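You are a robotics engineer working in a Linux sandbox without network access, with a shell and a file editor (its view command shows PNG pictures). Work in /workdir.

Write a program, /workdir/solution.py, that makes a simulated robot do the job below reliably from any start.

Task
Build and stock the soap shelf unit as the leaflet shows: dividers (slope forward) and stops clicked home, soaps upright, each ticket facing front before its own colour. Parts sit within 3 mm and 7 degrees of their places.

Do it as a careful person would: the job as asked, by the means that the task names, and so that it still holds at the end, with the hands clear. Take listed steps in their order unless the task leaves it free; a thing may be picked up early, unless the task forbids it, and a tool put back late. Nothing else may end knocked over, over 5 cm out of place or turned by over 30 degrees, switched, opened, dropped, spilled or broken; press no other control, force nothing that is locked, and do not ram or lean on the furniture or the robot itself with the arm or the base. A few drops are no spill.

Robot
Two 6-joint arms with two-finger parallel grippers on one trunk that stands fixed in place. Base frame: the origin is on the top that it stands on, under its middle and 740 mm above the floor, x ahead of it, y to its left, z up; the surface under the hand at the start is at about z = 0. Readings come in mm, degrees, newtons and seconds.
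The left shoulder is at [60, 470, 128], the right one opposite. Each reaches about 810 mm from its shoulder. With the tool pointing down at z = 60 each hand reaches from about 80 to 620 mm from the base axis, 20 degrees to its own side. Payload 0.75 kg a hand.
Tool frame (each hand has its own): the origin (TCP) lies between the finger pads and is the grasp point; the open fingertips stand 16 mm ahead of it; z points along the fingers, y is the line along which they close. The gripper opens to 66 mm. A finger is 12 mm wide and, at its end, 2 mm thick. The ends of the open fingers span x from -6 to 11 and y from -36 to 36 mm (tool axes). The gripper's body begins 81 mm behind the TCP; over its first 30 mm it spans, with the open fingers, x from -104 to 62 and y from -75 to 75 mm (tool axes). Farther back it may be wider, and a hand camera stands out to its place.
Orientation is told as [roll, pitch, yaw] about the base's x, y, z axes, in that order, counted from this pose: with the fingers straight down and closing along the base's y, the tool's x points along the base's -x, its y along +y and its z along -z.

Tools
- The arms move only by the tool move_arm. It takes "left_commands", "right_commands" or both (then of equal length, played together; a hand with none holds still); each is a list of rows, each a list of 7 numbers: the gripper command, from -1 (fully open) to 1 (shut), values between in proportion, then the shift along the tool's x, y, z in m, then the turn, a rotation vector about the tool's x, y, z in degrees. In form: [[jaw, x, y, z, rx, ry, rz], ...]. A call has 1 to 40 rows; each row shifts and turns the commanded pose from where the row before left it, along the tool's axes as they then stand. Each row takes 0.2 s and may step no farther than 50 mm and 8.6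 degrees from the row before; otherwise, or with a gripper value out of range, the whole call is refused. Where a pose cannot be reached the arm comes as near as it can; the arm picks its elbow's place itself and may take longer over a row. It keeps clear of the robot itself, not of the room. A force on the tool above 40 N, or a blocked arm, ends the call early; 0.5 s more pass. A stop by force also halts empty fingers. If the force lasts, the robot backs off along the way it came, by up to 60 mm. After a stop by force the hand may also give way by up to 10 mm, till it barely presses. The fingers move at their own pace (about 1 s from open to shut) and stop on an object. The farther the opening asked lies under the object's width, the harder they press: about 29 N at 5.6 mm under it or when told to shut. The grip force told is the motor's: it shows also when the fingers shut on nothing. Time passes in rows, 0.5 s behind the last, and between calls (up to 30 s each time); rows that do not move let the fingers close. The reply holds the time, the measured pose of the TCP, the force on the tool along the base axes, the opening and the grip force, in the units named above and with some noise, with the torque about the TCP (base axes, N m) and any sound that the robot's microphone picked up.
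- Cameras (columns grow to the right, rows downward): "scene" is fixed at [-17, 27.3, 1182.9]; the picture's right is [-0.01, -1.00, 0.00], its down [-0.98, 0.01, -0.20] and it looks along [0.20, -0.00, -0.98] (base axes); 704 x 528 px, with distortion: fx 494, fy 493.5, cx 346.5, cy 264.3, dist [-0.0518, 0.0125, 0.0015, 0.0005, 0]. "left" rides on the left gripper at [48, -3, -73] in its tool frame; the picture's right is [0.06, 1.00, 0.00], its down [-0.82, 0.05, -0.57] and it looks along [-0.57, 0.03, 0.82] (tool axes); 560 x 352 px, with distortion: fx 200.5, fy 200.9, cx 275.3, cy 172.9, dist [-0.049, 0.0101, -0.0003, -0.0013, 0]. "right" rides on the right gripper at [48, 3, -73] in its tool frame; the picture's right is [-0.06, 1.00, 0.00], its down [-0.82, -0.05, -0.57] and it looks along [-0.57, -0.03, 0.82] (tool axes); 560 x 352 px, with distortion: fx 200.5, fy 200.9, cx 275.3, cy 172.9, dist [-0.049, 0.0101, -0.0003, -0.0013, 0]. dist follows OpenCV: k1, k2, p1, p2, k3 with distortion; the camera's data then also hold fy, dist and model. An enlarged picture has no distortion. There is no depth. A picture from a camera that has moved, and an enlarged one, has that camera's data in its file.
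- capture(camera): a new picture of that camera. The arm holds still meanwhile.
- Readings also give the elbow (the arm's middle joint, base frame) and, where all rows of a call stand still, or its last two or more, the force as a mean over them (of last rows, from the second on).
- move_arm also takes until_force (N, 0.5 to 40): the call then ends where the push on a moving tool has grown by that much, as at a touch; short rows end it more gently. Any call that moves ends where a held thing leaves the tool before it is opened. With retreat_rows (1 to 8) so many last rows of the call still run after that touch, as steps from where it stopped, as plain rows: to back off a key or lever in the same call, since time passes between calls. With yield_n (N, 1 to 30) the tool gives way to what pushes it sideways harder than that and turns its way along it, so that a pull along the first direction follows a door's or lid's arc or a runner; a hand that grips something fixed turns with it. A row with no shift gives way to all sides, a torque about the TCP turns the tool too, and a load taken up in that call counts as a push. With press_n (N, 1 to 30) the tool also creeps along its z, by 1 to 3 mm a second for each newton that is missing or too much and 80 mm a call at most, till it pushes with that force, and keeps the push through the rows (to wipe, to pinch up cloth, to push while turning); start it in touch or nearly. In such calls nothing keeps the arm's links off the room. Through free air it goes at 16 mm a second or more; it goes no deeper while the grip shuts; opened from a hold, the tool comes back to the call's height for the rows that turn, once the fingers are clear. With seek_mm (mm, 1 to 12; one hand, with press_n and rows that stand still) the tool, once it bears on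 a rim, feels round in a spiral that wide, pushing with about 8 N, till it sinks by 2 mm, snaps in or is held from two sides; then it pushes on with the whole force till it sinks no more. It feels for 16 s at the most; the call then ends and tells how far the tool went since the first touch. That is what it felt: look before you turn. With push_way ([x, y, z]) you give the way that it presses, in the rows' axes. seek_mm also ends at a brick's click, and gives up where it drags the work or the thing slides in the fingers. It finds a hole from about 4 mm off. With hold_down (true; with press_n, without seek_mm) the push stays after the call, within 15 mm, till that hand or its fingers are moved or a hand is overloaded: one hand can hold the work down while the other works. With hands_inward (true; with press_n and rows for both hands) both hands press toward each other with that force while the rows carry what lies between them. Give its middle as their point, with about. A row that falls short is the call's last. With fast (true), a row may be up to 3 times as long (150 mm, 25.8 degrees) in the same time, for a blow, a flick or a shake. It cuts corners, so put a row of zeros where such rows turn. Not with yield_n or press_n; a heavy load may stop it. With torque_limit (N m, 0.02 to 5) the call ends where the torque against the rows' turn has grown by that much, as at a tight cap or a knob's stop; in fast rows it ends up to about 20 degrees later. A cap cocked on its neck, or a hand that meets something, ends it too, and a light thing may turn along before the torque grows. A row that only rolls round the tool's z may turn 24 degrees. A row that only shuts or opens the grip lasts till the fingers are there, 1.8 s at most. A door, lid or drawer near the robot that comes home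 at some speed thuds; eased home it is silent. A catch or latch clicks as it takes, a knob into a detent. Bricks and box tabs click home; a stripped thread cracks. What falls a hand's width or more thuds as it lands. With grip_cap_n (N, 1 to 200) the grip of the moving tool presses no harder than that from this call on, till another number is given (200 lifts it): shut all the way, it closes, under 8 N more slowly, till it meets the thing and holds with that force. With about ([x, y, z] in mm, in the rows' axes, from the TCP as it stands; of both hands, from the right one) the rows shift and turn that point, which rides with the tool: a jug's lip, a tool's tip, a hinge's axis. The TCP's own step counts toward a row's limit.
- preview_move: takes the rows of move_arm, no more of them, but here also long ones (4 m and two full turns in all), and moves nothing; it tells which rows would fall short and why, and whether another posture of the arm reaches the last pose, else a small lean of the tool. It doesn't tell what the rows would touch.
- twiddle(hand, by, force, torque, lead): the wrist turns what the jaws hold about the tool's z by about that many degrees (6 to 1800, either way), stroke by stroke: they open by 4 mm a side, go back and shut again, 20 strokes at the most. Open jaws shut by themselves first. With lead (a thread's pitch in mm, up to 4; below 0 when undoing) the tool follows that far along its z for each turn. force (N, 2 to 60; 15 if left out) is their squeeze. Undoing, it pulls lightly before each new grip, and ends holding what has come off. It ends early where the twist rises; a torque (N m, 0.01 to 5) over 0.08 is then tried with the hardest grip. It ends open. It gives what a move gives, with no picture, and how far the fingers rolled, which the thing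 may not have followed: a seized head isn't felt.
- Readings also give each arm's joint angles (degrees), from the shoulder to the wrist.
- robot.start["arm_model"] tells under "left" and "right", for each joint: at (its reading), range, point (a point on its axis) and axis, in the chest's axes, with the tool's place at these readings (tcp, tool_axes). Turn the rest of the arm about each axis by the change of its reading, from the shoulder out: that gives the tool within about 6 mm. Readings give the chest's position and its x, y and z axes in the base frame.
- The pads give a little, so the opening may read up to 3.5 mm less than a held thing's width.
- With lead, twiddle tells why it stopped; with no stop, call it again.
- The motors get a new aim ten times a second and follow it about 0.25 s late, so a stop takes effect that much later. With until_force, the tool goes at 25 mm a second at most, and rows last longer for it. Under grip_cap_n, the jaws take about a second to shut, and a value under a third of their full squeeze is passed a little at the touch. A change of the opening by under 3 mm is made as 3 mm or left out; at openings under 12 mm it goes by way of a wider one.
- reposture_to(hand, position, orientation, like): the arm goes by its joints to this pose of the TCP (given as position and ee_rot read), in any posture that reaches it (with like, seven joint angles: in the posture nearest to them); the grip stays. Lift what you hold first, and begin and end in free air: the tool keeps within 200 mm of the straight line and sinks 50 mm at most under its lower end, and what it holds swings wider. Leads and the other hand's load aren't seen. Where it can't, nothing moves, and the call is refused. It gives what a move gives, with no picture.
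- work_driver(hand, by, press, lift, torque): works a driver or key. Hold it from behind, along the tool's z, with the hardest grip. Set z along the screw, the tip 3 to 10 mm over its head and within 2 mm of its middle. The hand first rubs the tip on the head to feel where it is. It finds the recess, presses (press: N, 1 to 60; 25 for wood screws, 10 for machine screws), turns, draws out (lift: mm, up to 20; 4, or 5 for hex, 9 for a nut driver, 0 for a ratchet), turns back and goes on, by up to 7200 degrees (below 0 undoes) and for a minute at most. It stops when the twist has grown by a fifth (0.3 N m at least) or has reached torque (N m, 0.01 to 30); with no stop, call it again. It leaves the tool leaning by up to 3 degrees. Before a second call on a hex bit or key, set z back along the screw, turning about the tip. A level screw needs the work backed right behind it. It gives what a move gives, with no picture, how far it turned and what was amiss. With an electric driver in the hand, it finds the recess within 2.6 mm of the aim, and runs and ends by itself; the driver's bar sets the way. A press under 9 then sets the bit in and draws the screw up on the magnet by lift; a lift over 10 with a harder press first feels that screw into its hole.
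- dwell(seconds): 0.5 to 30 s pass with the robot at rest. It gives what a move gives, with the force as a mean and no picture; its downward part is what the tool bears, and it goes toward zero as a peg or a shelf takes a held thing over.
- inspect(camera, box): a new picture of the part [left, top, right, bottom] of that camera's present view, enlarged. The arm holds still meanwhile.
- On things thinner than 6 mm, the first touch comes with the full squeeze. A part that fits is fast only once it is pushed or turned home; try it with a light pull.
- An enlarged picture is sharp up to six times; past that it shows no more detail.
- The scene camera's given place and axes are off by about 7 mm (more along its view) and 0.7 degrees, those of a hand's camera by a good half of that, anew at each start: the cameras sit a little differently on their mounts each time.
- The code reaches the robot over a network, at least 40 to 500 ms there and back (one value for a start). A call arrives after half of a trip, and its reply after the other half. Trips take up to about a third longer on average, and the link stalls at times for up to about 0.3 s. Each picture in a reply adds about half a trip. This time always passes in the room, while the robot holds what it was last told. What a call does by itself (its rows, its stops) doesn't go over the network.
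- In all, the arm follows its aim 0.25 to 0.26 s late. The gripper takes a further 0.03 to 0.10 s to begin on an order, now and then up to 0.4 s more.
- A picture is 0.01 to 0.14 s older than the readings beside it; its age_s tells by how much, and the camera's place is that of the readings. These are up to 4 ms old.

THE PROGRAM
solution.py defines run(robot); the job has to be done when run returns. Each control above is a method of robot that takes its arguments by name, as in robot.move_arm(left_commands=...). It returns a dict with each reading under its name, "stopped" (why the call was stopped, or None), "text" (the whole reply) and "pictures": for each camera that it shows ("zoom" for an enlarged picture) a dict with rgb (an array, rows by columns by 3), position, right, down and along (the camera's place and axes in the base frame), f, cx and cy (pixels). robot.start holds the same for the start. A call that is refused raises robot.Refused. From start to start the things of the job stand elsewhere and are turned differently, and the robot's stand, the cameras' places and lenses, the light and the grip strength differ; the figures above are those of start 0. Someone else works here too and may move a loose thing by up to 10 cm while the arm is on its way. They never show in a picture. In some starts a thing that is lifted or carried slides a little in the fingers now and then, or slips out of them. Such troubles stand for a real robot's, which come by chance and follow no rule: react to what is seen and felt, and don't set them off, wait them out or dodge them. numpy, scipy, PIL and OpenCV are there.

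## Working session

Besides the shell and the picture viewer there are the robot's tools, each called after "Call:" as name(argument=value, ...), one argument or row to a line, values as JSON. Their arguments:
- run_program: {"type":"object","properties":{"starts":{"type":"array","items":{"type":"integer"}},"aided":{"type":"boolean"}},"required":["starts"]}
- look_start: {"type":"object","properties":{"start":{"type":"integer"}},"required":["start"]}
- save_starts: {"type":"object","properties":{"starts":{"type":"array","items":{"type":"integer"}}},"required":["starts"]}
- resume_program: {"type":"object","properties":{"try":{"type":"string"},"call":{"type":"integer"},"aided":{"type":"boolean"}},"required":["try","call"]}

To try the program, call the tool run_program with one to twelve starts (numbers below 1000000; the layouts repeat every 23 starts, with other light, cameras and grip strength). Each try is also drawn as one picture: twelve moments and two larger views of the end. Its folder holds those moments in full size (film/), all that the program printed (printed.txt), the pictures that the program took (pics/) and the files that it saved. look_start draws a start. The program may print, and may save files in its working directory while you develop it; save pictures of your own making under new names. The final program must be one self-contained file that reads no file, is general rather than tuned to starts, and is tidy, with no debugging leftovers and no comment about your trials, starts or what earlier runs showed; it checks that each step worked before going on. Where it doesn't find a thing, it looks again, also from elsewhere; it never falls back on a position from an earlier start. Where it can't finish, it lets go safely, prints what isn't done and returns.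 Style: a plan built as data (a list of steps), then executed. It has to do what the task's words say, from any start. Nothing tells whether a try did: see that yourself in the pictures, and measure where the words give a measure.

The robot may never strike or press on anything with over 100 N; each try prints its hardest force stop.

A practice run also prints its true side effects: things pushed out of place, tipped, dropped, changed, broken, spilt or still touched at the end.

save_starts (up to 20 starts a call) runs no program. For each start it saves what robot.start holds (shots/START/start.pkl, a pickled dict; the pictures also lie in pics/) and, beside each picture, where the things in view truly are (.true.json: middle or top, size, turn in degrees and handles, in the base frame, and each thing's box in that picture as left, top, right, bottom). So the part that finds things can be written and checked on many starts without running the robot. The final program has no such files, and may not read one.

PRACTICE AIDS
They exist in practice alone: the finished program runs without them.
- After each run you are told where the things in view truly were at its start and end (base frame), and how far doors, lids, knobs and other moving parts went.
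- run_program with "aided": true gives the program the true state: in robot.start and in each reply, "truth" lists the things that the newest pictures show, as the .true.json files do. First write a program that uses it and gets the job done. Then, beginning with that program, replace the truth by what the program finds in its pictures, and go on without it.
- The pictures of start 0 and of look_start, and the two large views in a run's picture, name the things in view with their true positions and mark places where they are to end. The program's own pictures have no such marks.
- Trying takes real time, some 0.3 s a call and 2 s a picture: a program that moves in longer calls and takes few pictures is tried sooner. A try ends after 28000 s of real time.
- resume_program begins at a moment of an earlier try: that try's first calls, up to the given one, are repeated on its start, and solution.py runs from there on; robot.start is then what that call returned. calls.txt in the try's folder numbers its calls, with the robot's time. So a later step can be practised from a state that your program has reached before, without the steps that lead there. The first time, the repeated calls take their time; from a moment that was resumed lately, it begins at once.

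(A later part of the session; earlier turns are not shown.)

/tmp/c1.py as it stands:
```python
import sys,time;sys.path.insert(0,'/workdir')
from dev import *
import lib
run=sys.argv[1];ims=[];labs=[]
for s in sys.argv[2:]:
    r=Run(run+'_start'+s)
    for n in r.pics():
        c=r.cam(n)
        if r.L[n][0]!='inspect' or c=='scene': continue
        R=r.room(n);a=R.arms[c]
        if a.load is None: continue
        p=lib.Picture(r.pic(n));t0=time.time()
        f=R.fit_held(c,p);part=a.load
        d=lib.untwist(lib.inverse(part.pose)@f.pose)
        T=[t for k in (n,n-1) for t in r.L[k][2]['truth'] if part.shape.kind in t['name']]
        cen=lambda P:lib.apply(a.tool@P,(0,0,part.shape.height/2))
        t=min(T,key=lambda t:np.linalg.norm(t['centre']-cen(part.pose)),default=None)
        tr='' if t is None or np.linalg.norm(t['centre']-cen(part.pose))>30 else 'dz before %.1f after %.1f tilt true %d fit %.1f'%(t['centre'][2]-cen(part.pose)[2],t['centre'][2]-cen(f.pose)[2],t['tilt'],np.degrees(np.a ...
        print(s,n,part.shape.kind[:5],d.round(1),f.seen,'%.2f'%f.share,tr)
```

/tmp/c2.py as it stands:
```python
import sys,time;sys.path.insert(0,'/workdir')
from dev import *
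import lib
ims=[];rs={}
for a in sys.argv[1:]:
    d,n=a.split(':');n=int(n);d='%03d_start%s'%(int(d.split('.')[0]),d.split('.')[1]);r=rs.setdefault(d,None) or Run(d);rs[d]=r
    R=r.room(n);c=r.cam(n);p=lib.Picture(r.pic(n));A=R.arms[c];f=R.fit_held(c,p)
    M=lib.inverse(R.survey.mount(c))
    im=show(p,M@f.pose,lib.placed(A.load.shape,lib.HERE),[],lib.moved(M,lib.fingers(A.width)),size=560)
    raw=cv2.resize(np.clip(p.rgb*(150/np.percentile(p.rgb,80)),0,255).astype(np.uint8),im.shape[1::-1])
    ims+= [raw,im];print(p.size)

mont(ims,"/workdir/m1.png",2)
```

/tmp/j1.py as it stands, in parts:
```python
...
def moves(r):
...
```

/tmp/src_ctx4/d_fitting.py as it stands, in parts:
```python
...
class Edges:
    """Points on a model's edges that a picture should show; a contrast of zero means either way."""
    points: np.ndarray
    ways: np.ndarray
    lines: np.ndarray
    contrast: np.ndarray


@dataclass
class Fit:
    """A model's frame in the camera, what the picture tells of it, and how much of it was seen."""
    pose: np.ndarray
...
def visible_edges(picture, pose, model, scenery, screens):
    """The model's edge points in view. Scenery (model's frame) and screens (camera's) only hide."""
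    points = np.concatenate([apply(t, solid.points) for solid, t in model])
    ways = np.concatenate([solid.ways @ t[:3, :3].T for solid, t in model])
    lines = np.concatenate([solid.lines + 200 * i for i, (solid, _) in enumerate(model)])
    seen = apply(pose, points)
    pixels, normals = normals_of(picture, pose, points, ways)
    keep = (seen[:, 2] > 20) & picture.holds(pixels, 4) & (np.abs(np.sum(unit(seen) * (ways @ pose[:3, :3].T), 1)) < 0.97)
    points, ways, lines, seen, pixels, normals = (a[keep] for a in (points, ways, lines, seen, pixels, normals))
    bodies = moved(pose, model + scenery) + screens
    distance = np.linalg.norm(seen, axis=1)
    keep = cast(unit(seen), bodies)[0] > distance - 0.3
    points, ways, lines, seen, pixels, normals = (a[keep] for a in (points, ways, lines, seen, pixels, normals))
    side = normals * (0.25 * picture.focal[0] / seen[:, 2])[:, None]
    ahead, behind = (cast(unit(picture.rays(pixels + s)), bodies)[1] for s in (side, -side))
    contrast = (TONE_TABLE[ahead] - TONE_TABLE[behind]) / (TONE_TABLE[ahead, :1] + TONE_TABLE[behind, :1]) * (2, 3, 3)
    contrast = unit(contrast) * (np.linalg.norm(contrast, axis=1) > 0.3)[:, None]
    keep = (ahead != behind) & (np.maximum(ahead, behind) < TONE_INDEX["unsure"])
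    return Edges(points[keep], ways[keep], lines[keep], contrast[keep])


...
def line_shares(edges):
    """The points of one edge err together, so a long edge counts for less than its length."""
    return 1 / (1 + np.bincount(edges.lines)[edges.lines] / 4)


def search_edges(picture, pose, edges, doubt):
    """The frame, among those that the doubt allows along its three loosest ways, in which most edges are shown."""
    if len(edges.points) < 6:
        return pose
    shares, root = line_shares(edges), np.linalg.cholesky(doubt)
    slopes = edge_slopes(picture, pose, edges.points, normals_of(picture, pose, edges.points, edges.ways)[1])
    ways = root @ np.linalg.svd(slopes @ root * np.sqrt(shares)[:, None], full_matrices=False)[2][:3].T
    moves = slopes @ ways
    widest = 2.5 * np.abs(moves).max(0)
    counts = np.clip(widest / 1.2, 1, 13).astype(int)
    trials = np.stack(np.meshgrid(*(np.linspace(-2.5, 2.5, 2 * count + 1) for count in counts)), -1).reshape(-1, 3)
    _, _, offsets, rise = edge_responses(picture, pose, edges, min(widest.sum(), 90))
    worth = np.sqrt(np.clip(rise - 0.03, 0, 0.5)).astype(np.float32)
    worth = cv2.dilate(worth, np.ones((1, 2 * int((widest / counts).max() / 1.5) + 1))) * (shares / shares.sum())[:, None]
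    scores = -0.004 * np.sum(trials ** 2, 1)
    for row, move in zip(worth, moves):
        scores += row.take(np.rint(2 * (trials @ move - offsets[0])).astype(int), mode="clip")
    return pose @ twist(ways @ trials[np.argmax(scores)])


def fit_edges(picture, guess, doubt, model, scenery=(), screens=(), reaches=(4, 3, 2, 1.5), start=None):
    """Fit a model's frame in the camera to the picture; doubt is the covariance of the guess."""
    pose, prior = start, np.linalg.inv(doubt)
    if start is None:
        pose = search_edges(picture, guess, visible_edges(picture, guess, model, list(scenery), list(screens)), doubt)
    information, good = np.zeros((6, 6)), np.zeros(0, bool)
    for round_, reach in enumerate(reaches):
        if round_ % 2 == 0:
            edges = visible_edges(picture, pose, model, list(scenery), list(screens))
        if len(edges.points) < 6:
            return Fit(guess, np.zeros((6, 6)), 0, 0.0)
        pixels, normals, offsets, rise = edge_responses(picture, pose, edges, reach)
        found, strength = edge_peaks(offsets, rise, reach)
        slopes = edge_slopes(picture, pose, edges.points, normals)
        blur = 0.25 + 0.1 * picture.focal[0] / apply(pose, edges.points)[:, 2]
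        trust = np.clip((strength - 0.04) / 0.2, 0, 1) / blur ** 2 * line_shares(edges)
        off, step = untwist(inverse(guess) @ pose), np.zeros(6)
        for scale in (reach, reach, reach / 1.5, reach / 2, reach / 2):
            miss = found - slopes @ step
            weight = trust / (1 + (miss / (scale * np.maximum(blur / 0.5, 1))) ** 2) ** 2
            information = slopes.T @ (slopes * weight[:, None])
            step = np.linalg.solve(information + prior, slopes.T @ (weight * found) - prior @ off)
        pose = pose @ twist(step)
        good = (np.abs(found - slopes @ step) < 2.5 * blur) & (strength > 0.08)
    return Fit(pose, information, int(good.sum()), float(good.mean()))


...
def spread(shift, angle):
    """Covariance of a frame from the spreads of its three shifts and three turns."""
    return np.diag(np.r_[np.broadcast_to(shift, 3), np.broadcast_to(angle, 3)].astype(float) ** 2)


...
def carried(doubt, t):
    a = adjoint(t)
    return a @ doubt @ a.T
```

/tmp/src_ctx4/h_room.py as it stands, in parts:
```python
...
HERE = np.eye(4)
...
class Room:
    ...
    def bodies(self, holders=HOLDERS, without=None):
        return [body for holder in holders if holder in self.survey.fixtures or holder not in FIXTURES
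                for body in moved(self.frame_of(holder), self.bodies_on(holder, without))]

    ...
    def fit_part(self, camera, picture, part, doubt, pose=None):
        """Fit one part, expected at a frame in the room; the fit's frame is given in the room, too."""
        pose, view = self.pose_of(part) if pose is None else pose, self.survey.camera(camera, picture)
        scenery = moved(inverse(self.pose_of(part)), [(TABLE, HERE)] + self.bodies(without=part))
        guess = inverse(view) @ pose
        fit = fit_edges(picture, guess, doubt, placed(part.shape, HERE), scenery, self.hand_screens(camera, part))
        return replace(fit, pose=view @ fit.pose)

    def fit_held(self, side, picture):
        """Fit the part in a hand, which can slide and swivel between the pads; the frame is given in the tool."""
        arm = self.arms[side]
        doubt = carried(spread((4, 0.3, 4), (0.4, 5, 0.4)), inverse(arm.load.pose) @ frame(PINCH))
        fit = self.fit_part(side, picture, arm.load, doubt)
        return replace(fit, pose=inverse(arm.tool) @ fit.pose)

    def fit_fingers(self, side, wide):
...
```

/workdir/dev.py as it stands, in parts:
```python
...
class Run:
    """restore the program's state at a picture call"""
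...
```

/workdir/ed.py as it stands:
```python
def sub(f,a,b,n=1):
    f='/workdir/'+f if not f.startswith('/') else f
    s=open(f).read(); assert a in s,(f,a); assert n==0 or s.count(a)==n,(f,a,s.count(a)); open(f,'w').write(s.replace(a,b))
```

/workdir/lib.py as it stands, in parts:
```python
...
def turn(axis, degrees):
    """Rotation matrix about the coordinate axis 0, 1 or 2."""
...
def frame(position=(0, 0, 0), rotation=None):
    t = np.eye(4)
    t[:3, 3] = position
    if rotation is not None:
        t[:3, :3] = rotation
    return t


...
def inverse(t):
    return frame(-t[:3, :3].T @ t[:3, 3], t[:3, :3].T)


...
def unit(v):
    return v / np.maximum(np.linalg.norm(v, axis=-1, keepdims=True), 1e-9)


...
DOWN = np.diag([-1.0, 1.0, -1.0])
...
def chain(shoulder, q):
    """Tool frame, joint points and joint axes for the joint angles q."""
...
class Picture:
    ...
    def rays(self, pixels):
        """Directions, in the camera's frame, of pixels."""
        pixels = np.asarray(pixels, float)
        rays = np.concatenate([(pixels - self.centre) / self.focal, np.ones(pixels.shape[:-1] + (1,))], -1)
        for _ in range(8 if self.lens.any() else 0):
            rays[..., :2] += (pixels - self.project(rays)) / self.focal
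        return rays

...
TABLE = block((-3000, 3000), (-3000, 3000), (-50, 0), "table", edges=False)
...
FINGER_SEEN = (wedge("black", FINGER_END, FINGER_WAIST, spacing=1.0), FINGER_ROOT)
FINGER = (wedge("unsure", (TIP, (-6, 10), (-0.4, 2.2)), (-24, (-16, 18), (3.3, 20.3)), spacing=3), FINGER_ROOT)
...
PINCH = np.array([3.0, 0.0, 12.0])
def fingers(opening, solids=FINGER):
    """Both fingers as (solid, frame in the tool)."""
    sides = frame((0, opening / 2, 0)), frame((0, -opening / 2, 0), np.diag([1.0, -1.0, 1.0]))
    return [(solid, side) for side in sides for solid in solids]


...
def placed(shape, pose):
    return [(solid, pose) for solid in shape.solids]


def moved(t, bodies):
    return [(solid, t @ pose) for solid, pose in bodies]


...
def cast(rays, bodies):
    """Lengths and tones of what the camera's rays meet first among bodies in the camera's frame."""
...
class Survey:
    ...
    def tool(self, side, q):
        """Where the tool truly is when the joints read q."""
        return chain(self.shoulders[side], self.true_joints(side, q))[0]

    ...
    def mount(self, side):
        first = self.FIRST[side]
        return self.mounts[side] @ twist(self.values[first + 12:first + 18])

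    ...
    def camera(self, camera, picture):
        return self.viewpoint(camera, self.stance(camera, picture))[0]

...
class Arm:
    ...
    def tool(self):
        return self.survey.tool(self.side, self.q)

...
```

View /workdir/m1.png

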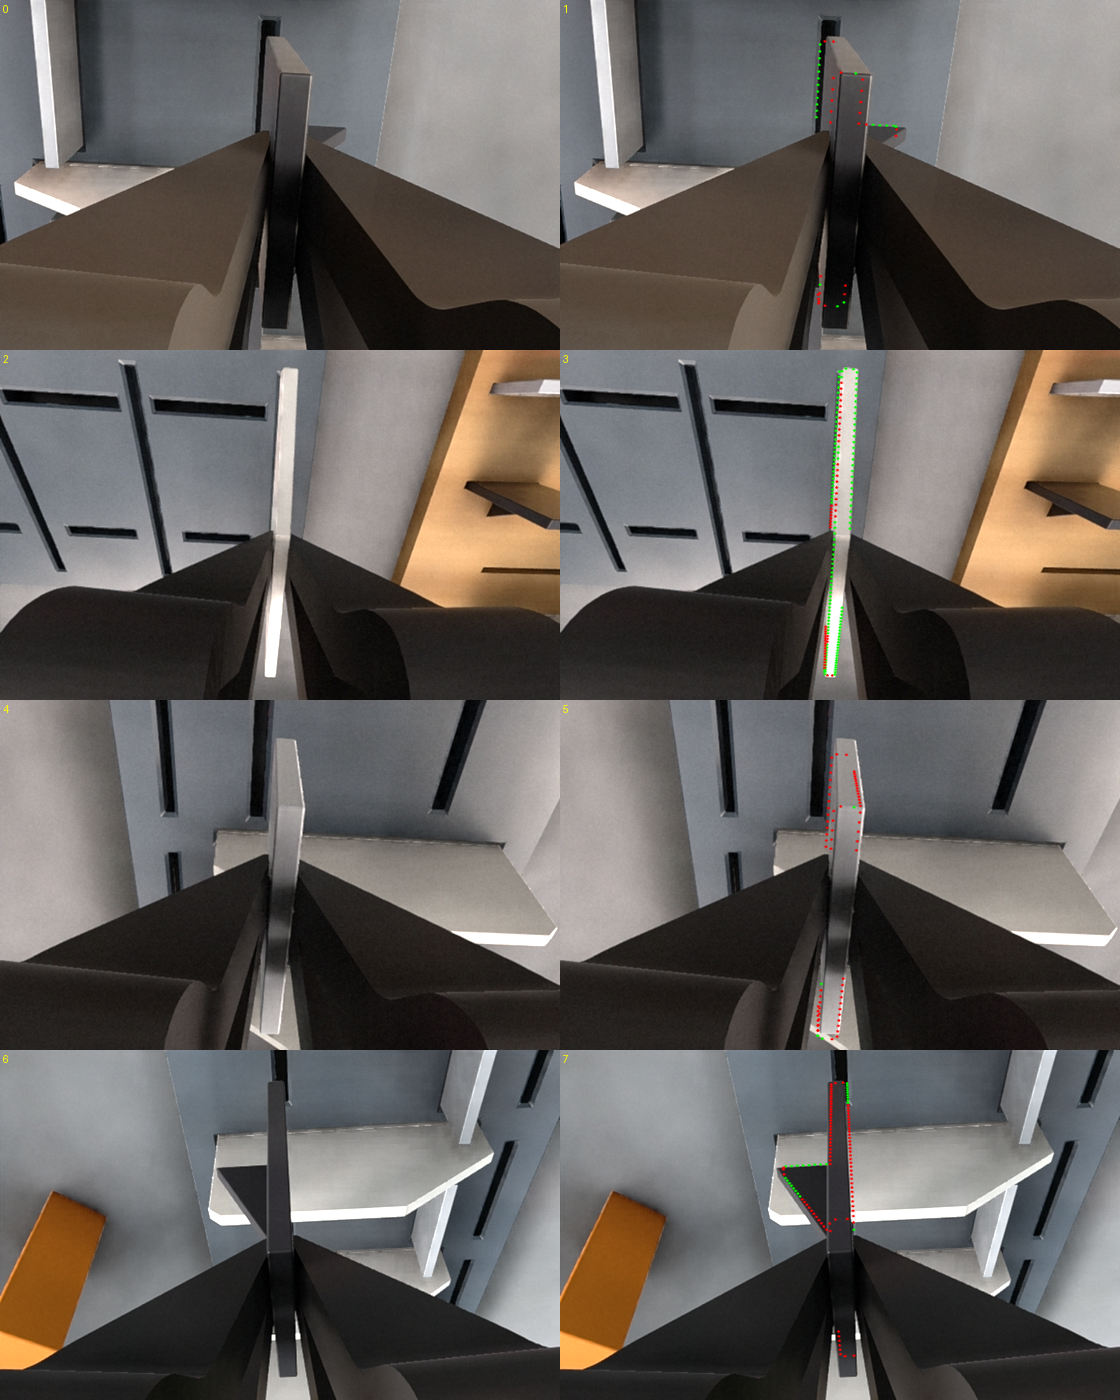

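```bash
cd /workdir && python3 - <<'E'
from ed import sub
sub('src/d_fitting.py','''    information, good = np.zeros((6, 6)), np.zeros(0, bool)
    for round_, reach in enumerate(reaches):
''','''        reaches = np.multiply(reaches, max(1.0, picture.focal[0] / np.linalg.norm(guess[:3, 3]) / 2.5))
    for round_, reach in enumerate(reaches):
''')
sub('src/h_room.py','''        arm = self.arms[side]
        doubt = carried(spread((4, 0.3, 4), (0.4, 5, 0.4)), inverse(arm.load.pose) @ frame(PINCH))
        fit = self.fit_part(side, picture, arm.load, doubt)
        return replace(fit, pose=inverse(arm.tool) @ fit.pose)
''','''        arm, mount = self.arms[side], self.survey.mount(side)
        part, view = arm.load, self.survey.camera(side, picture)
        pose, pinch = inverse(mount) @ part.pose, inverse(part.pose) @ frame(PINCH)
        scenery = moved(inverse(view @ pose), [(TABLE, HERE)] + self.bodies())
        screens = moved(inverse(mount), fingers(arm.width, FINGER if part.shape.kind == "soap" else FINGER_SEEN[:1]))
        for doubt in (spread((0.05, 0.8, 0.05), (0.5, 0.05, 0.7)), spread((3, 0.15, 4), (0.1, 3, 0.1))):
            fit = fit_edges(picture, pose, carried(doubt, pinch), placed(part.shape, HERE), scenery, screens)
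            pose = fit.pose
        return replace(fit, pose=mount @ pose)
''')
E
python3 build.py && python3 /tmp/c1.py 013 0 1 2 6 7 9
```

```text
0 45 divid [ 0.1 -0.2 -1.8  1.  -0.  -0.3] 202 0.87 dz before -1.7 after 0.0 tilt true 0 fit 1.2
0 69 divid [ 0.2  0.7 -1.5  0.4 -0.1 -0.3] 199 0.84 dz before -2.5 after -1.0 tilt true 0 fit 0.4
0 94 divid [-0.2 -0.5 -0.4  0.3  0.2 -0. ] 140 0.87 dz before -0.4 after 0.0 tilt true 0 fit 0.4
0 125 divid [ 0.1  0.7 -3.  -2.6 -0.1 -0.1] 139 0.95 dz before -2.4 after 0.6 tilt true 2 fit 2.3
0 151 front [-0.1 -0.1 -0.6  0.5  0.4 -0.2] 103 0.93 
0 180 front [-0.2  1.8  1.5  0.9  0.7 -0.3] 119 0.88 dz before 1.6 after 0.1 tilt true 0 fit 1.2
0 208 front [ 0.2 -1.7 -0.2 -0.6  0.1  0.4] 71 0.90 dz before -0.2 after -0.0 tilt true 0 fit 1.0
0 262 back  [-0.1 -0.5 -0.3 -0.1  0.3 -0.6] 121 0.89 
0 290 back  [-0.  -0.  -0.6  0.1  0.1 -0.6] 150 0.88 
0 319 back  [ 0.5  1.2 -4.7 -0.9 -0.2 -0.6] 148 0.80 dz before -2.2 after 2.5 tilt true 0 fit 0.8
0 349 ticke [ 0.1 -1.8 -3.1  0.1  0.3 -0.2] 135 0.99 dz before -2.9 after 0.2 tilt true 0 fit 0.3
0 391 ticke [ 1.3 -0.2 -3.2 -0.4 -1.6 -0.3] 77 1.00 dz before -2.8 after 0.5 tilt true 1 fit 1.6
0 421 ticke [ 0.2  0.4 -1.   0.7  0.3 -0.7] 135 0.97 dz before 0.2 after 1.2 tilt true 0 fit 0.9
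1 45 divid [ 0.1 -1.4  0.7 -0.8  0.1  0. ] 175 0.86 dz before 0.6 after -0.1 tilt true 0 fit 0.5
1 71 divid [-0.  -0.1  1.2 -0.3  0.2 -0. ] 182 0.88 dz before 0.2 after -1.1 tilt true 0 fit 0.1
1 99 divid [-0.1  0.1  0.3 -0.2  0.3 -0.1] 179 0.86 dz before -0.1 after -0.4 tilt true 0 fit 0.3
1 124 divid [ 0.   0.2 -2.   0.4  0.  -0.1] 156 0.75 dz before -3.1 after -1.1 tilt true 1 fit 0.7
1 149 front [ 0.2 -0.6 -0.2 -0.3  0.3  0.5] 87 0.80 
1 173 front [ 0.2 -1.2 -0.3 -0.8  0.3  0.1] 93 0.88 dz before -0.7 after -0.4 tilt true 0 fit 0.8
1 198 front [ 0.2 -0.3  0.6 -0.1  0.3  0.3] 95 0.95 dz before -0.2 after -0.7 tilt true 0 fit 0.4
1 223 back  [ 0.3 -0.9 -1.3  0.1  0.2  0.3] 141 0.91 
1 252 back  [ 0.7 -1.4  0.2 -0.2 -0.1  1.9] 93 0.72 
1 278 back  [ 0.4 -0.7 -0.3  0.2  0.2  0.3] 72 0.85 dz before 0.1 after 0.4 tilt true 0 fit 0.3
1 304 ticke [ 0.4 -0.5 -2.7  1.6  0.2  0.2] 94 0.92 dz before -2.5 after 0.1 tilt true 2 fit 1.8
1 337 ticke [ 0.2 -0.3  0.8 -0.   0.4  0.1] 104 0.97 dz before -1.0 after -1.8 tilt true 0 fit 0.3
1 362 ticke [-0.4  2.7 -2.5  2.6  0.9  1.2] 88 0.81 dz before -5.0 after -2.5 tilt true 0 fit 2.9
2 46 divid [-0.2  0.9 -3.4  2.1  0.2 -0.2] 151 0.71 dz before -4.1 after -0.7 tilt true 2 fit 2.2
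2 113 divid [-0.1  0.3 -3.   2.   0.1 -0.2] 143 0.67 dz before -3.9 after -0.8 tilt true 2 fit 1.9
2 181 divid [-0.3 -0.8  1.4 -2.4  0.4 -0.3] 146 0.69 dz before 2.5 after 1.1 tilt true 1 fit 2.9
2 208 divid [-0.3 -1.   2.  -0.3  0.3 -0.1] 142 0.66 dz before 1.1 after -0.8 tilt true 0 fit 0.8
2 237 front [-0.2  0.7 -0.7  0.6  0.4 -0.7] 105 0.92 
2 265 front [ 0.9 -4.5 -1.6 -2.9 -0.6  0.6] 109 0.80 dz before 1.0 after 2.4 tilt true 3 fit 6.5
2 293 front [ 0.2 -0.1  0.3  0.4  0.5  0.1] 96 0.95 dz before -1.9 after -2.2 tilt true 1 fit 0.4
2 323 back  [-0.6  0.5 -0.5  0.2  0.4  0.2] 139 0.93 
2 351 back  [ 0.2 -0.8 -0.1 -0.1  0.4  0.4] 127 0.77 
2 379 back  [-0.4 -0.  -0.2 -0.2 -0.   0.1] 107 0.81 dz before 0.6 after 0.8 tilt true 0 fit 0.6
2 408 ticke [ 0.1 -0.5  0.7  0.2  0.6 -0.3] 98 0.92 dz before -0.2 after -0.9 tilt true 0 fit 0.6
2 458 ticke [ 0.3 -0.6 -0.4 -0.4  0.5 -0.2] 126 0.95 dz before -1.4 after -1.0 tilt true 0 fit 0.7
2 483 ticke [ 0.3 -0.7  0.4  0.1  0.5  0.1] 104 0.89 dz before -0.3 after -0.7 tilt true 0 fit 0.7
6 45 divid [-0.1  2.1 -6.2  1.9  0.   0. ] 141 0.97 dz before -6.6 after -0.4 tilt true 4 fit 2.2
7 46 divid [-0.2  0.5  1.   0.4  0.   0.2] 135 0.94 dz before -0.6 after -1.6 tilt true 0 fit 0.5
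7 100 divid [-0.5 -0.2 -0.6 -0.5  0.2  0.1] 139 0.86 dz before -0.7 after -0.1 tilt true 0 fit 0.7
7 127 divid [-0.4 -1.   1.2 -0.   0.   0.2] 137 0.95 dz before -0.3 after -1.4 tilt true 1 fit 0.3
7 154 divid [-0.4 -0.4  0.8 -0.   0.   0.2] 137 0.95 dz before 0.5 after -0.3 tilt true 0 fit 0.1
7 183 front [-0.2 -0.4 -0.3 -0.6  0.2  0.4] 78 0.96 
7 238 front [-0.4  0.4 -0.5 -0.6  0.3  0.4] 76 0.96 dz before -2.1 after -1.6 tilt true 0 fit 1.0
7 265 front [-0.   0.6  2.3 -7.3 -0.   0.1] 67 0.97 dz before -0.4 after -2.5 tilt true 0 fit 7.5
7 291 back  [-0.2 -0.7  0.2  0.1  0.3  0.2] 144 0.97 
7 320 back  [-0.3 -0.3 -0.3 -0.1  0.3 -0.1] 137 0.90 
7 348 back  [-0.3  0.5  0.4  0.3  0.3  0.9] 69 0.92 dz before -0.1 after -0.5 tilt true 0 fit 0.4
7 374 ticke [ 0.1  0.4  1.9 -2.2 -0.   0.1] 69 0.99 dz before 0.3 after -1.5 tilt true 0 fit 2.1
7 434 ticke [ 0.1 -0.5 -0.4 -0.6  0.1  0.1] 156 1.00 dz before -0.3 after 0.0 tilt true 0 fit 0.6
7 458 ticke [ 0.  -0.3 -0.1 -0.2  0.1  0.2] 86 1.00 dz before 0.4 after 0.5 tilt true 0 fit 0.3
9 45 divid [ 0.1 -1.2  1.  -0.6  0.1 -0.1] 156 0.71 dz before 0.4 after -0.5 tilt true 0 fit 0.6
9 99 divid [ 0.2 -0.3  0.   0.3  0.1 -0. ] 120 0.54 dz before -0.5 after -0.5 tilt true 1 fit 0.9
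9 124 divid [-0.2 -0.3  0.7 -0.1  0.5 -0.1] 177 0.82 dz before -0.5 after -1.2 tilt true 0 fit 0.5
9 150 divid [-0.  -0.4  0.2  0.   0.3 -0.1] 175 0.80 dz before -0.7 after -1.0 tilt true 0 fit 0.4
9 176 front [ 0.2 -0.9 -0.8  1.4  0.4  0.2] 118 0.89 
9 202 front [ 0.3 -0.7  0.   2.2  0.2  0.2] 111 0.92 dz before 0.3 after 0.3 tilt true 0 fit 2.8
9 226 front [ 1.2 -0.1  0.2  0.  -1.1  0.4] 113 0.92 dz before -0.9 after -1.1 tilt true 0 fit 1.1
9 252 back  [ 0.3 -1.9 -2.1  0.8  0.2  0. ] 128 0.78 
9 841 ticke [ 0.2 -0.1  1.  -0.6  0.4 -0.2] 99 0.93 dz before -0.4 after -1.5 tilt true 0 fit 0.9
9 892 ticke [ 0.3 -0.8  0.8 -0.3  0.4 -0.2] 131 0.99 dz before -0.4 after -1.2 tilt true 0 fit 0.6
9 916 ticke [ 0.4  0.  -0.1 -0.1  0.4 -0. ] 111 0.94 dz before -1.3 after -1.2 tilt true 0 fit 0.4
```

```bash
cd /workdir && sed -i 's/lib.moved(M,lib.fingers(A.width))/lib.moved(M,lib.fingers(A.width,lib.FINGER_SEEN[:1]))/; s/ims+= \[raw,im\];print(p.size)/ims+=[im[:,130:430]]/; s/m1.png",2/m1.png",4/' /tmp/c2.py && python3 /tmp/c2.py 13.7:265 13.2:265 13.7:374 13.1:362 13.9:202 13.2:293 13.0:319 13.9:99
```

```text
(no output)
```

View /workdir/m1.png

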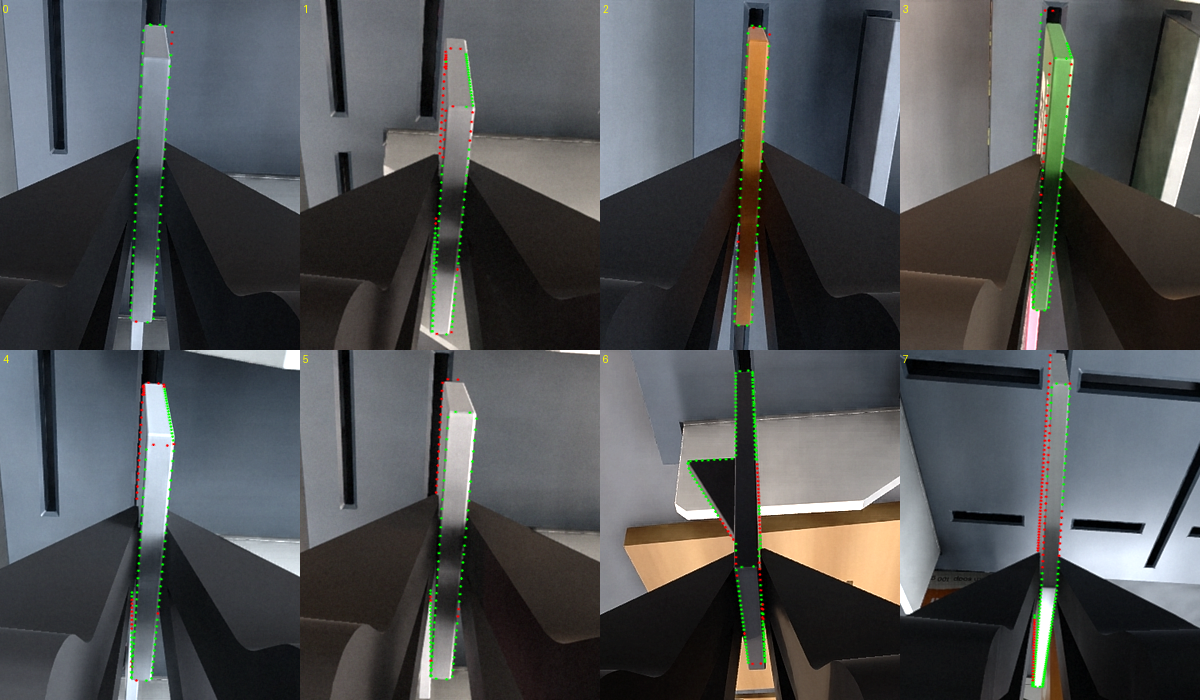

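```bash
cd /workdir && python3 - <<'E'
from ed import sub
sub('src/d_fitting.py','''    contrast: np.ndarray


@dataclass
class Fit''','''    contrast: np.ndarray
    outline: np.ndarray


@dataclass
class Fit''')
sub('src/d_fitting.py','''    ahead, behind = (cast(unit(picture.rays(pixels + s)), bodies)[1] for s in (side, -side))
''','''    (one, ahead), (other, behind) = (cast(unit(picture.rays(pixels + s)), bodies) for s in (side, -side))
    outline = np.maximum(one, other) > np.minimum(one, other) + 4
''')
sub('src/d_fitting.py','lines[keep], contrast[keep])','lines[keep], contrast[keep], outline[keep])')
sub('src/d_fitting.py','''    shares, root = line_shares(edges), np.linalg.cholesky(doubt)''','''    shares, root = line_shares(edges) * np.where(edges.outline, 1, 0.25), np.linalg.cholesky(doubt)''')
sub('src/h_room.py','''        pose, pinch = inverse(mount) @ part.pose, inverse(part.pose) @ frame(PINCH)
''','''        up = arm.tool[2, :3]
        pose, pinch = inverse(mount) @ part.pose, inverse(part.pose) @ frame(PINCH, turn(1, math.degrees(math.atan2(up[0], up[2]))))
''')
sub('src/h_room.py','spread((3, 0.15, 4), (0.1, 3, 0.1))','spread((1.2, 0.15, 4), (0.1, 2.5, 0.1))')
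E
python3 build.py && python3 /tmp/c1.py 013 0 1 2 6 7 9 > /tmp/o1.txt; cat > /tmp/c3.py <<'E'
import re,numpy as np
o=[]
for l in open('/tmp/o1.txt'):
    m=re.search(r'before (\S+) after (\S+) tilt true (\S+) fit (\S+)',l)
    if m:
        v=np.array(m.groups(),float);o.append(v)
        if abs(v[1])>1.7 or abs(v[2]-v[3])>1.5 or v[0]<-3.5: print(l,end='')
o=np.array(o);print(len(o),'rms before',np.sqrt((o[:,0]**2).mean()),'after',np.sqrt((o[:,1]**2).mean()),'mean',o[:,1].mean(),'tilt',np.sqrt(((o[:,2]-o[:,3])**2).mean()))
E
python3 /tmp/c3.py
```

```text
0 69 divid [ 0.3 -0.3  1.4  0.  -0.1 -0.3] 205 0.84 dz before -2.5 after -3.9 tilt true 0 fit 0.0
1 337 ticke [ 0.2 -0.3  0.8 -0.   0.4  0.1] 104 0.97 dz before -1.0 after -1.8 tilt true 0 fit 0.3
1 362 ticke [-0.3  0.7 -1.6  1.4  0.8  1.2] 77 0.75 dz before -5.0 after -3.4 tilt true 0 fit 1.7
2 46 divid [-0.2  0.7 -3.6  1.6  0.2 -0.2] 151 0.71 dz before -4.1 after -0.5 tilt true 2 fit 1.7
2 113 divid [-0.1  0.  -3.3  1.3  0.1 -0.2] 141 0.66 dz before -3.9 after -0.5 tilt true 2 fit 1.2
2 293 front [0.2 0.  0.4 0.6 0.5 0.1] 96 0.95 dz before -1.9 after -2.3 tilt true 1 fit 0.3
6 45 divid [-0.1  2.  -6.3  1.7  0.   0. ] 142 0.97 dz before -6.6 after -0.3 tilt true 4 fit 2.0
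9 841 ticke [ 0.2 -0.1  2.1 -2.6  0.4 -0.2] 96 0.89 dz before -0.4 after -2.6 tilt true 0 fit 2.7
50 rms before 1.9071968959706282 after 1.152215257666726 mean -0.6359999999999999 tilt 0.8358229477586745
```

```bash
cd /workdir && cat /tmp/j1.py; grep -n -A1 "HOP" runs/013_start9/log.txt | grep HOP | sed -n 1,14p | cut -c1-140; sed -n '/^ 237 /,/^ 300 /p' runs/013_start9/log.txt | grep -E "push|seat|!!|jaw" | head -30 | cut -c1-150
```

```text
import sys; sys.path.insert(0,'/workdir')
from dev import *; from lib import *
def moves(r):
    L=r.L;S=Survey.__new__(Survey);st=L[0][2];sh={s:np.array(st['chest position'])+st['arm_model'][s]['point'][1] for s in SIDES}
    C={s:tool_reading(st,s) for s in SIDES};Q={s:joints_for(sh[s],C[s]) for s in SIDES};out=[]
    for n,(name,k,c,_) in enumerate(L):
        if name!='move_arm':continue
        s='left' if 'left_commands' in k else 'right';us=[joints_for(sh[s],C[s])]
        for row in k[s+'_commands']:
            C[s]=C[s]@twist(np.r_[row[1:4]*1000,row[4:]]);us.append(joints_for(sh[s],C[s]))
        q=joints_for(sh[s],tool_reading(c,s));out.append(dict(n=n,s=s,us=np.array(us),q0=Q[s],q=q,w=c[s+'_gripper_width'],g=gravity_torques(sh[s],q),stop=c['stopped'],t=c['time'],F=c[s+'_ft_force']))
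        if c['stopped']:C[s]=tool_reading(c,s)
        for x in SIDES: Q[x]=joints_for(sh[x],tool_reading(c,x))
    return out
if __name__=='__main__':
  for d,a,b in(('007_start4',430,446),('007_start5',202,220)):
    for m in moves(Run(d)):
        if a<=m['n']<=b: print(m['n'],len(m['us'])-1,'u-q0',m['us'][-1]-m['q0'],'dq',m['q']-m['q0'],'u-q',m['us'][-1]-m['q'])
30:  31    49 HOP left rack [130.   0.] -> base [ 9.1 32. ] 4/18/-0 yaw -90 7.60
63:  55    86 HOP right base [ 9.1 32. ] -> base [  9.1 -96. ] 4/18/-0 yaw -90 0.32
101:  83   129 HOP left rack [166.   0.] -> base [  9.1 -32. ] 4/18/16 yaw -90 3.26
137: 110   169 HOP left rack [202.   0.] -> base [ 9.1 32. ] 4/18/-0 yaw -90 0.31
174: 135   204 HOP left rack [238.   0.] -> base [ 9.1 96. ] 4/18/-0 yaw -90 0.30
211: 161   239 HOP left rack [ 40. -64.] -> base [-28. -64.] 4/12/10 yaw -90 8.04
247: 188   277 HOP left rack [40.  0.] -> base [-28.   0.] 4/12/-0 yaw -90 2.43
283: 212   310 HOP left rack [40. 64.] -> base [-28.  64.] 4/12/-5 yaw -90 5.44
320: 237   344 HOP left rack [ 80. -64.] -> base [ 33.2 -64. ] 4/12/24 yaw -90 3.28
548: 485   671 HOP right base [33.2  0. ] -> base [ 33.2 -64. ] 4/12/-0 yaw 90 0.08
569: 502   700 HOP right base [33.2  0. ] -> base [ 33.2 -64. ] 4/12/5 yaw 90 3.19
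589: 518   724 HOP right base [33.2  0. ] -> base [ 33.2 -64. ] 4/12/-5 yaw 90 6.46
609: 534   747 HOP right base [33.2  0. ] -> base [ 33.2 -64. ] 4/12/10 yaw 90 9.50
631: 550   771 HOP left base [33.2  0. ] -> base [33.2  0. ] 4/12/16 yaw -90 7.10
 247   358   jaw 0 2.80 33.00 [-0.1 -0.2  0.   0.   0.   0. ]
 256   371   push 5 [ 3.3 -1.1  4.1  0.2  0.2  0. ] [-0.4  0.1  3.4]
 257   372   push 12 [ 1.5 -0.4  0.   0.2  0.1  0.3] [ 12.1 -22.7  17.8]
 258   374   push 18 [ 1.9 -0.5 -0.4  0.   0.5  0.1] [ 11.  -23.   23.7]
 259   375   !! stopped in row 2 (left hand): the force on the tool passed its limit at 40 N (the readings are from after the stop); the commanded pos
 259   375   push 24 [ 2.1  1.3 -1.2  0.2  0.1  0. ] [ 3.2 -3.4  3.3]
 260   376   push 30 [ 3.4 -1.2 -0.7  0.2  1.   0. ] [  6.2 -11.4  22. ]
 261   377   !! stopped in row 2 (left hand): the force on the tool passed its limit at 43 N (the readings are from after the stop); the commanded pos
 261   377   push 35 [ 0.8  1.5 -0.6  0.1  0.1 -0.1] [ 1.3 -2.7  3.1]
 262   379   !! None snap []
 262   379   push 0 [-4.7  0.6 -4.8 -0.3 -0.6  0. ] [ 2.8 -3.8 -3.1]
 262   379   seat False (0, 0) 5.77
 270   388   push 5 [ 5.8  0.5  4.8  0.1  1.  -0.1] [ 7.  -9.3  7.3]
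 271   389   push 12 [ 3.2 -0.4  0.4  0.   0.8  0.2] [ 7.8 -9.9 15.6]
 272   390   push 18 [ 2.8 -0.1  0.9  0.3  0.4  0. ] [  9.2 -17.1  19.6]
 273   392   !! stopped in row 2 (left hand): the force on the tool passed its limit at 40 N (the readings are from after the stop); the commanded pos
 273   392   push 24 [ 2.4  0.9 -1.4  0.1  0.4 -0.1] [ 3.3 -3.9  2.1]
 274   393   !! stopped in row 4 (left hand): the force on the tool passed its limit at 40 N (the readings are from after the stop); the commanded pos
 274   393   push 30 [ 3.1  0.5 -1.1  0.1  0.4 -0.2] [ 2.2 -4.   1. ]
 275   395   !! stopped in row 4 (left hand): the force on the tool passed its limit at 45 N (the readings are from after the stop); the commanded pos
 275   395   push 35 [ 1.1  0.1 -0.3  0.6  0.7 -0.1] [ 2.5 -2.8  1.1]
 276   396   push 0 [-0.5  0.2 -0.8  0.  -0.1  0. ] [  5.4 -11.9  -1.4]
 276   396   seat False (0, 0) -0.07
 282   403   push 5 [ 0.1 -0.5  0.1  0.  -0.2 -0.1] [  9.2 -14.8  12. ]
 283   404   push 0 [-0.2  0.4 -1.  -0.2  0.   0.1] [-6.4 14.3 -4.5]
 283   404   seat False (0, 2) 9.79
 293   415   push 5 [ 1.3 -1.9  3.3  0.2  0.3  0. ] [-2.7 10.9  4.9]
 294   416   push 12 [ 0.6 -0.3  0.1  0.1  0.2  0. ] [ 6.3 -5.8 19.1]
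 295   418   push 18 [ 4.8  0.8  0.6  0.2  1.  -0.3] [ 9.7 -9.  27.2]
 296   419   !! stopped in row 2 (left hand): the force on the tool passed its limit at 40 N (the readings are from after the stop); the commanded pos
```

```bash
cd /workdir && python3 - <<'E'
from ed import sub
sub('/tmp/j1.py',"        if name!='move_arm':continue\n","        if name=='reposture_to': C[k['hand']]=frame(k['position'],Rotation.from_euler('xyz',k['orientation'],degrees=True).as_matrix()@DOWN)\n        if name!='move_arm':continue\n")
sub('/tmp/j1.py',"F=c[s+'_ft_force']","F=c[s+'_ft_force'],T=c[s+'_ft_torque'],sh=sh[s]")
E
cat > /tmp/j2.py <<'E'
import sys;sys.path.insert(0,'/tmp')
from j1 import *
rows=[]
for s in sys.argv[2:]:
    r=Run(sys.argv[1]+'_start'+s);M={m['n']:m for m in moves(r)};stopped=False
    P={int(l[:4]):int(l.split()[3]) for l in open(r.d+'/log.txt') if '  push ' in l}
    first=min([n for n,m in M.items() if m['stop']]+[1e9])
    for n,N in P.items():
        if n>=first or N==0: continue
        m=M[n];tool,pts,ax=chain(m['sh'],m['q']);F=np.array(m['F']);T=np.array(m['T'])
        tau=-(np.cross(ax,tool[:3,3]-pts)@F/1000+ax@T)
        rad=unit(np.r_[tool[:2,3]-m['sh'][:2],0])
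        span=np.linalg.norm(pts[4]-m['sh'])
        rows.append(dict(s=s,n=n,N=N,tau=tau,d=m['us'][-1]-m['q'],g=m['g'],Fr=F@rad,Fz=F[2],span=span,tilt=np.degrees(np.arcsin(tool[:3,2]@rad)),dq=m['q']-M[n-1]['q']))
for j in range(6):
    R=[r for r in rows if r['N']>=12]
    X=np.array([[r['tau'][j],np.sign(r['tau'][j]),r['g'][j],1] for r in R]);y=np.array([r['d'][j] for r in R])
    c=np.linalg.lstsq(X,y,rcond=None)[0];print(j,len(R),'K',1/c[0],c[1:],'res',np.std(y-X@c),'range',X[:,0].min(),X[:,0].max())
for lo,hi in((0,480),(480,540),(540,565),(565,580),(580,620)):
    for N in (12,18,24,30):
        R=[r for r in rows if lo<=r['span']<hi and r['N']==N]
        if R: print(lo,hi,N,len(R),'Fr %.1f+-%.1f Fz %.1f+-%.1f'%(np.mean([r['Fr'] for r in R]),np.std([r['Fr'] for r in R]),np.mean([r['Fz'] for r in R]),np.std([r['Fz'] for r in R])))
E
python3 /tmp/j2.py 013 0 1 2 6 7 9
```

```text
0 59 K -16.51890118811733 [ 0.01  0.   -0.03] res 0.12175315590117697 range -1.8982899999999998 1.1108300000000002
1 59 K 6.288416644634223 [ 0.12 -0.08  0.12] res 0.3428106370699413 range 4.97635906646006 17.025620780389552
2 59 K 70.53131554115484 [ 1.59 -0.68  1.59] res 0.3983122652723148 range 1.3390465174047026 14.862068769333904
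3 59 K 10.853022112140655 [0.03 2.44 0.08] res 0.16469121778649817 range -1.0880603663411323 0.873397426397707
4 59 K 10.368501554398497 [-0.08  4.97  0.1 ] res 0.23785937675044797 range -2.023556572192654 6.829698274588404
5 59 K 0.6665518367240504 [-0.01 -0.   -0.09] res 0.19504808318720143 range -0.08886501991629861 0.1612737865141561
0 480 12 17 Fr 10.0+-4.3 Fz 18.6+-3.6
0 480 18 9 Fr 12.5+-3.4 Fz 24.3+-4.1
0 480 24 1 Fr 18.9+-0.0 Fz 25.9+-0.0
480 540 12 6 Fr 10.9+-3.8 Fz 19.2+-1.2
540 565 12 9 Fr 8.0+-10.1 Fz 14.3+-3.2
540 565 18 4 Fr 17.1+-2.1 Fz 19.8+-1.4
565 580 12 7 Fr 12.9+-10.5 Fz 19.5+-1.7
565 580 18 2 Fr 24.7+-0.8 Fz 26.0+-2.3
580 620 12 3 Fr 5.0+-14.8 Fz 16.7+-4.0
580 620 18 1 Fr 11.9+-0.0 Fz 14.5+-0.0
```

```bash
cd /workdir && cat >> /tmp/j2.py <<'E'
print('differences')
by={(r['s'],r['n']):r for r in rows}
D=[(r,by[r['s'],r['n']-1]) for r in rows if (r['s'],r['n']-1) in by and r['N']>=18]
for a,b in D: print(a['s'],a['n'],a['N'],'span %.0f tilt %.0f'%(a['span'],a['tilt']),'dd',(a['d']-b['d'])[[1,2,4]],'dtau',(a['tau']-b['tau'])[[1,2,4]],'dq',a['dq'][[1,2,4]],'dFr %.1f dFz %.1f'%(a['Fr']-b['Fr'],a['Fz']-b['Fz']))
E
python3 /tmp/j2.py 013 0 1 2 6 7 9 | sed -n '/differences/,$p'
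```

```text
differences
0 187 18 span 376 tilt 5 dd [0.77 0.45 0.04] dtau [4.62 4.02 0.75] dq [ 0.13  0.12 -0.31] dFr 2.6 dFz 11.5
0 240 18 span 447 tilt 0 dd [ 1.24  0.59 -0.01] dtau [ 3.95  1.56 -0.44] dq [-0.02  0.17 -0.48] dFr -3.3 dFz 9.3
0 297 18 span 405 tilt 8 dd [0.57 0.33 0.59] dtau [1.33 2.14 0.72] dq [-0.01  0.29 -0.46] dFr 4.2 dFz 3.1
0 356 18 span 279 tilt 15 dd [0.41 0.53 0.26] dtau [1.41 2.27 0.91] dq [ 0.02 -0.02  0.1 ] dFr 3.1 dFz 3.3
0 366 18 span 279 tilt 14 dd [0.59 0.42 0.35] dtau [1.39 1.51 0.58] dq [ 0.    0.05 -0.02] dFr 0.7 dFz 3.6
0 398 18 span 379 tilt 1 dd [0.68 0.32 0.1 ] dtau [ 2.35  1.23 -0.14] dq [-0.19  0.3  -0.42] dFr -1.4 dFz 6.5
2 188 18 span 582 tilt 4 dd [ 0.27 -0.04  0.8 ] dtau [-1.38  0.47  1.24] dq [ 0.67  0.41 -0.56] dFr 7.3 dFz -3.1
2 243 18 span 356 tilt 8 dd [0.6  0.4  0.32] dtau [3.01 4.28 1.36] dq [ 0.02  0.01 -0.04] dFr 6.7 dFz 7.0
2 244 24 span 356 tilt 8 dd [0.42 0.46 0.33] dtau [2.51 2.7  0.67] dq [ 0.15 -0.   -0.13] dFr 2.8 dFz 6.2
2 329 18 span 385 tilt 11 dd [0.53 0.38 0.43] dtau [2.01 2.43 0.47] dq [ 0.13  0.07 -0.08] dFr 3.5 dFz 5.4
2 388 18 span 574 tilt 2 dd [0.9  0.28 0.43] dtau [5.66 6.75 3.67] dq [-0.08  0.31 -0.45] dFr 19.9 dFz 8.6
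6 67 18 span 558 tilt 0 dd [ 0.83  0.42 -0.05] dtau [2.86 1.55 0.05] dq [ 0.    0.01 -0.02] dFr -0.3 dFz 5.1
6 76 18 span 554 tilt 1 dd [ 0.57  0.94 -0.49] dtau [2.9  1.76 0.12] dq [-0.08  0.14 -0.15] dFr 0.8 dFz 5.4
6 86 18 span 555 tilt 1 dd [ 0.76  0.53 -0.1 ] dtau [2.04 1.37 0.28] dq [-0.18  0.34 -0.34] dFr 0.9 dFz 3.5
6 94 18 span 553 tilt 2 dd [ 0.63  0.82 -0.33] dtau [ 3.24  1.29 -0.46] dq [-0.23  0.42 -0.46] dFr -2.5 dFz 6.3
9 77 18 span 422 tilt 0 dd [0.46 0.44 0.09] dtau [4.68 7.2  2.22] dq [ 0.15  0.06 -0.21] dFr 14.7 dFz 11.0
9 258 18 span 570 tilt 24 dd [0.86 0.92 0.21] dtau [4.03 2.5  0.71] dq [-0.14  0.22  0.38] dFr -0.2 dFz 5.9
```

```bash
cd /workdir && cat > /tmp/j3.py <<'E'
import sys;sys.path.insert(0,'/tmp')
from j1 import *
import collections
out=collections.defaultdict(list)
for s in sys.argv[2:]:
    r=Run(sys.argv[1]+'_start'+s);M={m['n']:m for m in moves(r)}
    P={int(l[:4]):int(l.split()[3]) for l in open(r.d+'/log.txt') if '  push ' in l}
    first=min([n for n,m in M.items() if m['stop']]+[1e9])
    P.update({n-1:-1 for n,N in list(P.items()) if N==5 and n-1 in M})
    for n,N in P.items():
        if n>=first: continue
        m=M[n];tool,pts,ax=chain(m['sh'],m['q']);F=np.array(m['F']);T=np.array(m['T'])
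        tau=-(np.cross(ax,tool[:3,3]-pts)@F/1000+ax@T)
        rad=unit(np.r_[tool[:2,3]-m['sh'][:2],0]);span=np.linalg.norm(pts[4]-m['sh'])
        d=m['us'][-1]-m['q'];t0=chain(m['sh'],m['q0'])[0]
        out[N,span>530].append(np.r_[F@rad,F[2],tau[[1,2,4]],d[[1,2,4]],(m['q']-m['q0'])[[1,2,4]],(tool[:3,3]-t0[:3,3])@rad,m['g'][[1,2,4]]])
for k in sorted(out): print(k,len(out[k]),np.mean(out[k],0),'sdFr %.1f'%np.std(out[k],0)[0])
E
python3 /tmp/j3.py 013 0 1 2 6 7 9
```

```text
(-1, np.False_) 31 [ 2.2   6.58  2.53  2.2   0.19 -0.1   0.09 -0.19  0.9   0.94 -1.95  0.29  6.54  3.43  0.01] sdFr 1.8
(-1, np.True_) 34 [ 6.98  3.64  2.21  2.4   1.13 -1.01 -0.16 -0.27  0.24  1.5  -1.77 -0.09  9.38  3.89  0.05] sdFr 9.7
(0, np.False_) 31 [-1.41 -1.57 -0.79 -0.84 -0.27 -1.08 -0.35 -0.01 -0.02  0.01 -0.02  0.01  6.54  3.42  0.01] sdFr 7.1
(0, np.True_) 31 [-2.77 -4.43 -2.64 -1.85 -0.54 -1.83 -0.5  -0.06  0.01 -0.07  0.04  0.06  9.34  3.87  0.03] sdFr 16.3
(5, np.False_) 31 [ 4.1  10.18  4.34  4.01  0.72  0.27  0.27  0.2   0.12  0.18 -0.22 -0.41  6.54  3.42  0.01] sdFr 4.6
(5, np.True_) 34 [ 5.06  8.78  5.41  3.89  1.15  0.13 -0.08  0.35  0.    0.38 -0.3  -0.45  9.38  3.89  0.04] sdFr 11.3
(12, np.False_) 22 [10.35 18.8   8.35  8.44  2.02  1.    0.86  0.4   0.09  0.15 -0.27 -0.02  6.42  3.42  0.04] sdFr 4.2
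(12, np.True_) 20 [ 9.27 16.68  9.99  7.41  2.08  1.13  0.55  0.47 -0.11  0.33 -0.3  -0.24  9.29  3.89  0.05] sdFr 11.2
(18, np.False_) 9 [12.47 24.33  9.93 10.96  2.78  1.55  1.31  0.77  0.02  0.11 -0.21  0.03  5.49  3.3   0.07] sdFr 3.4
(18, np.True_) 7 [18.53 20.79 12.7  10.74  3.83  1.5   0.92  0.54 -0.    0.26 -0.23 -0.28  9.3   3.9   0.05] sdFr 4.6
(24, np.False_) 1 [18.91 25.9  10.96 13.93  4.24  2.05  1.63  1.24  0.15 -0.   -0.13  0.24  5.3   3.22  0.09] sdFr 0.0
```

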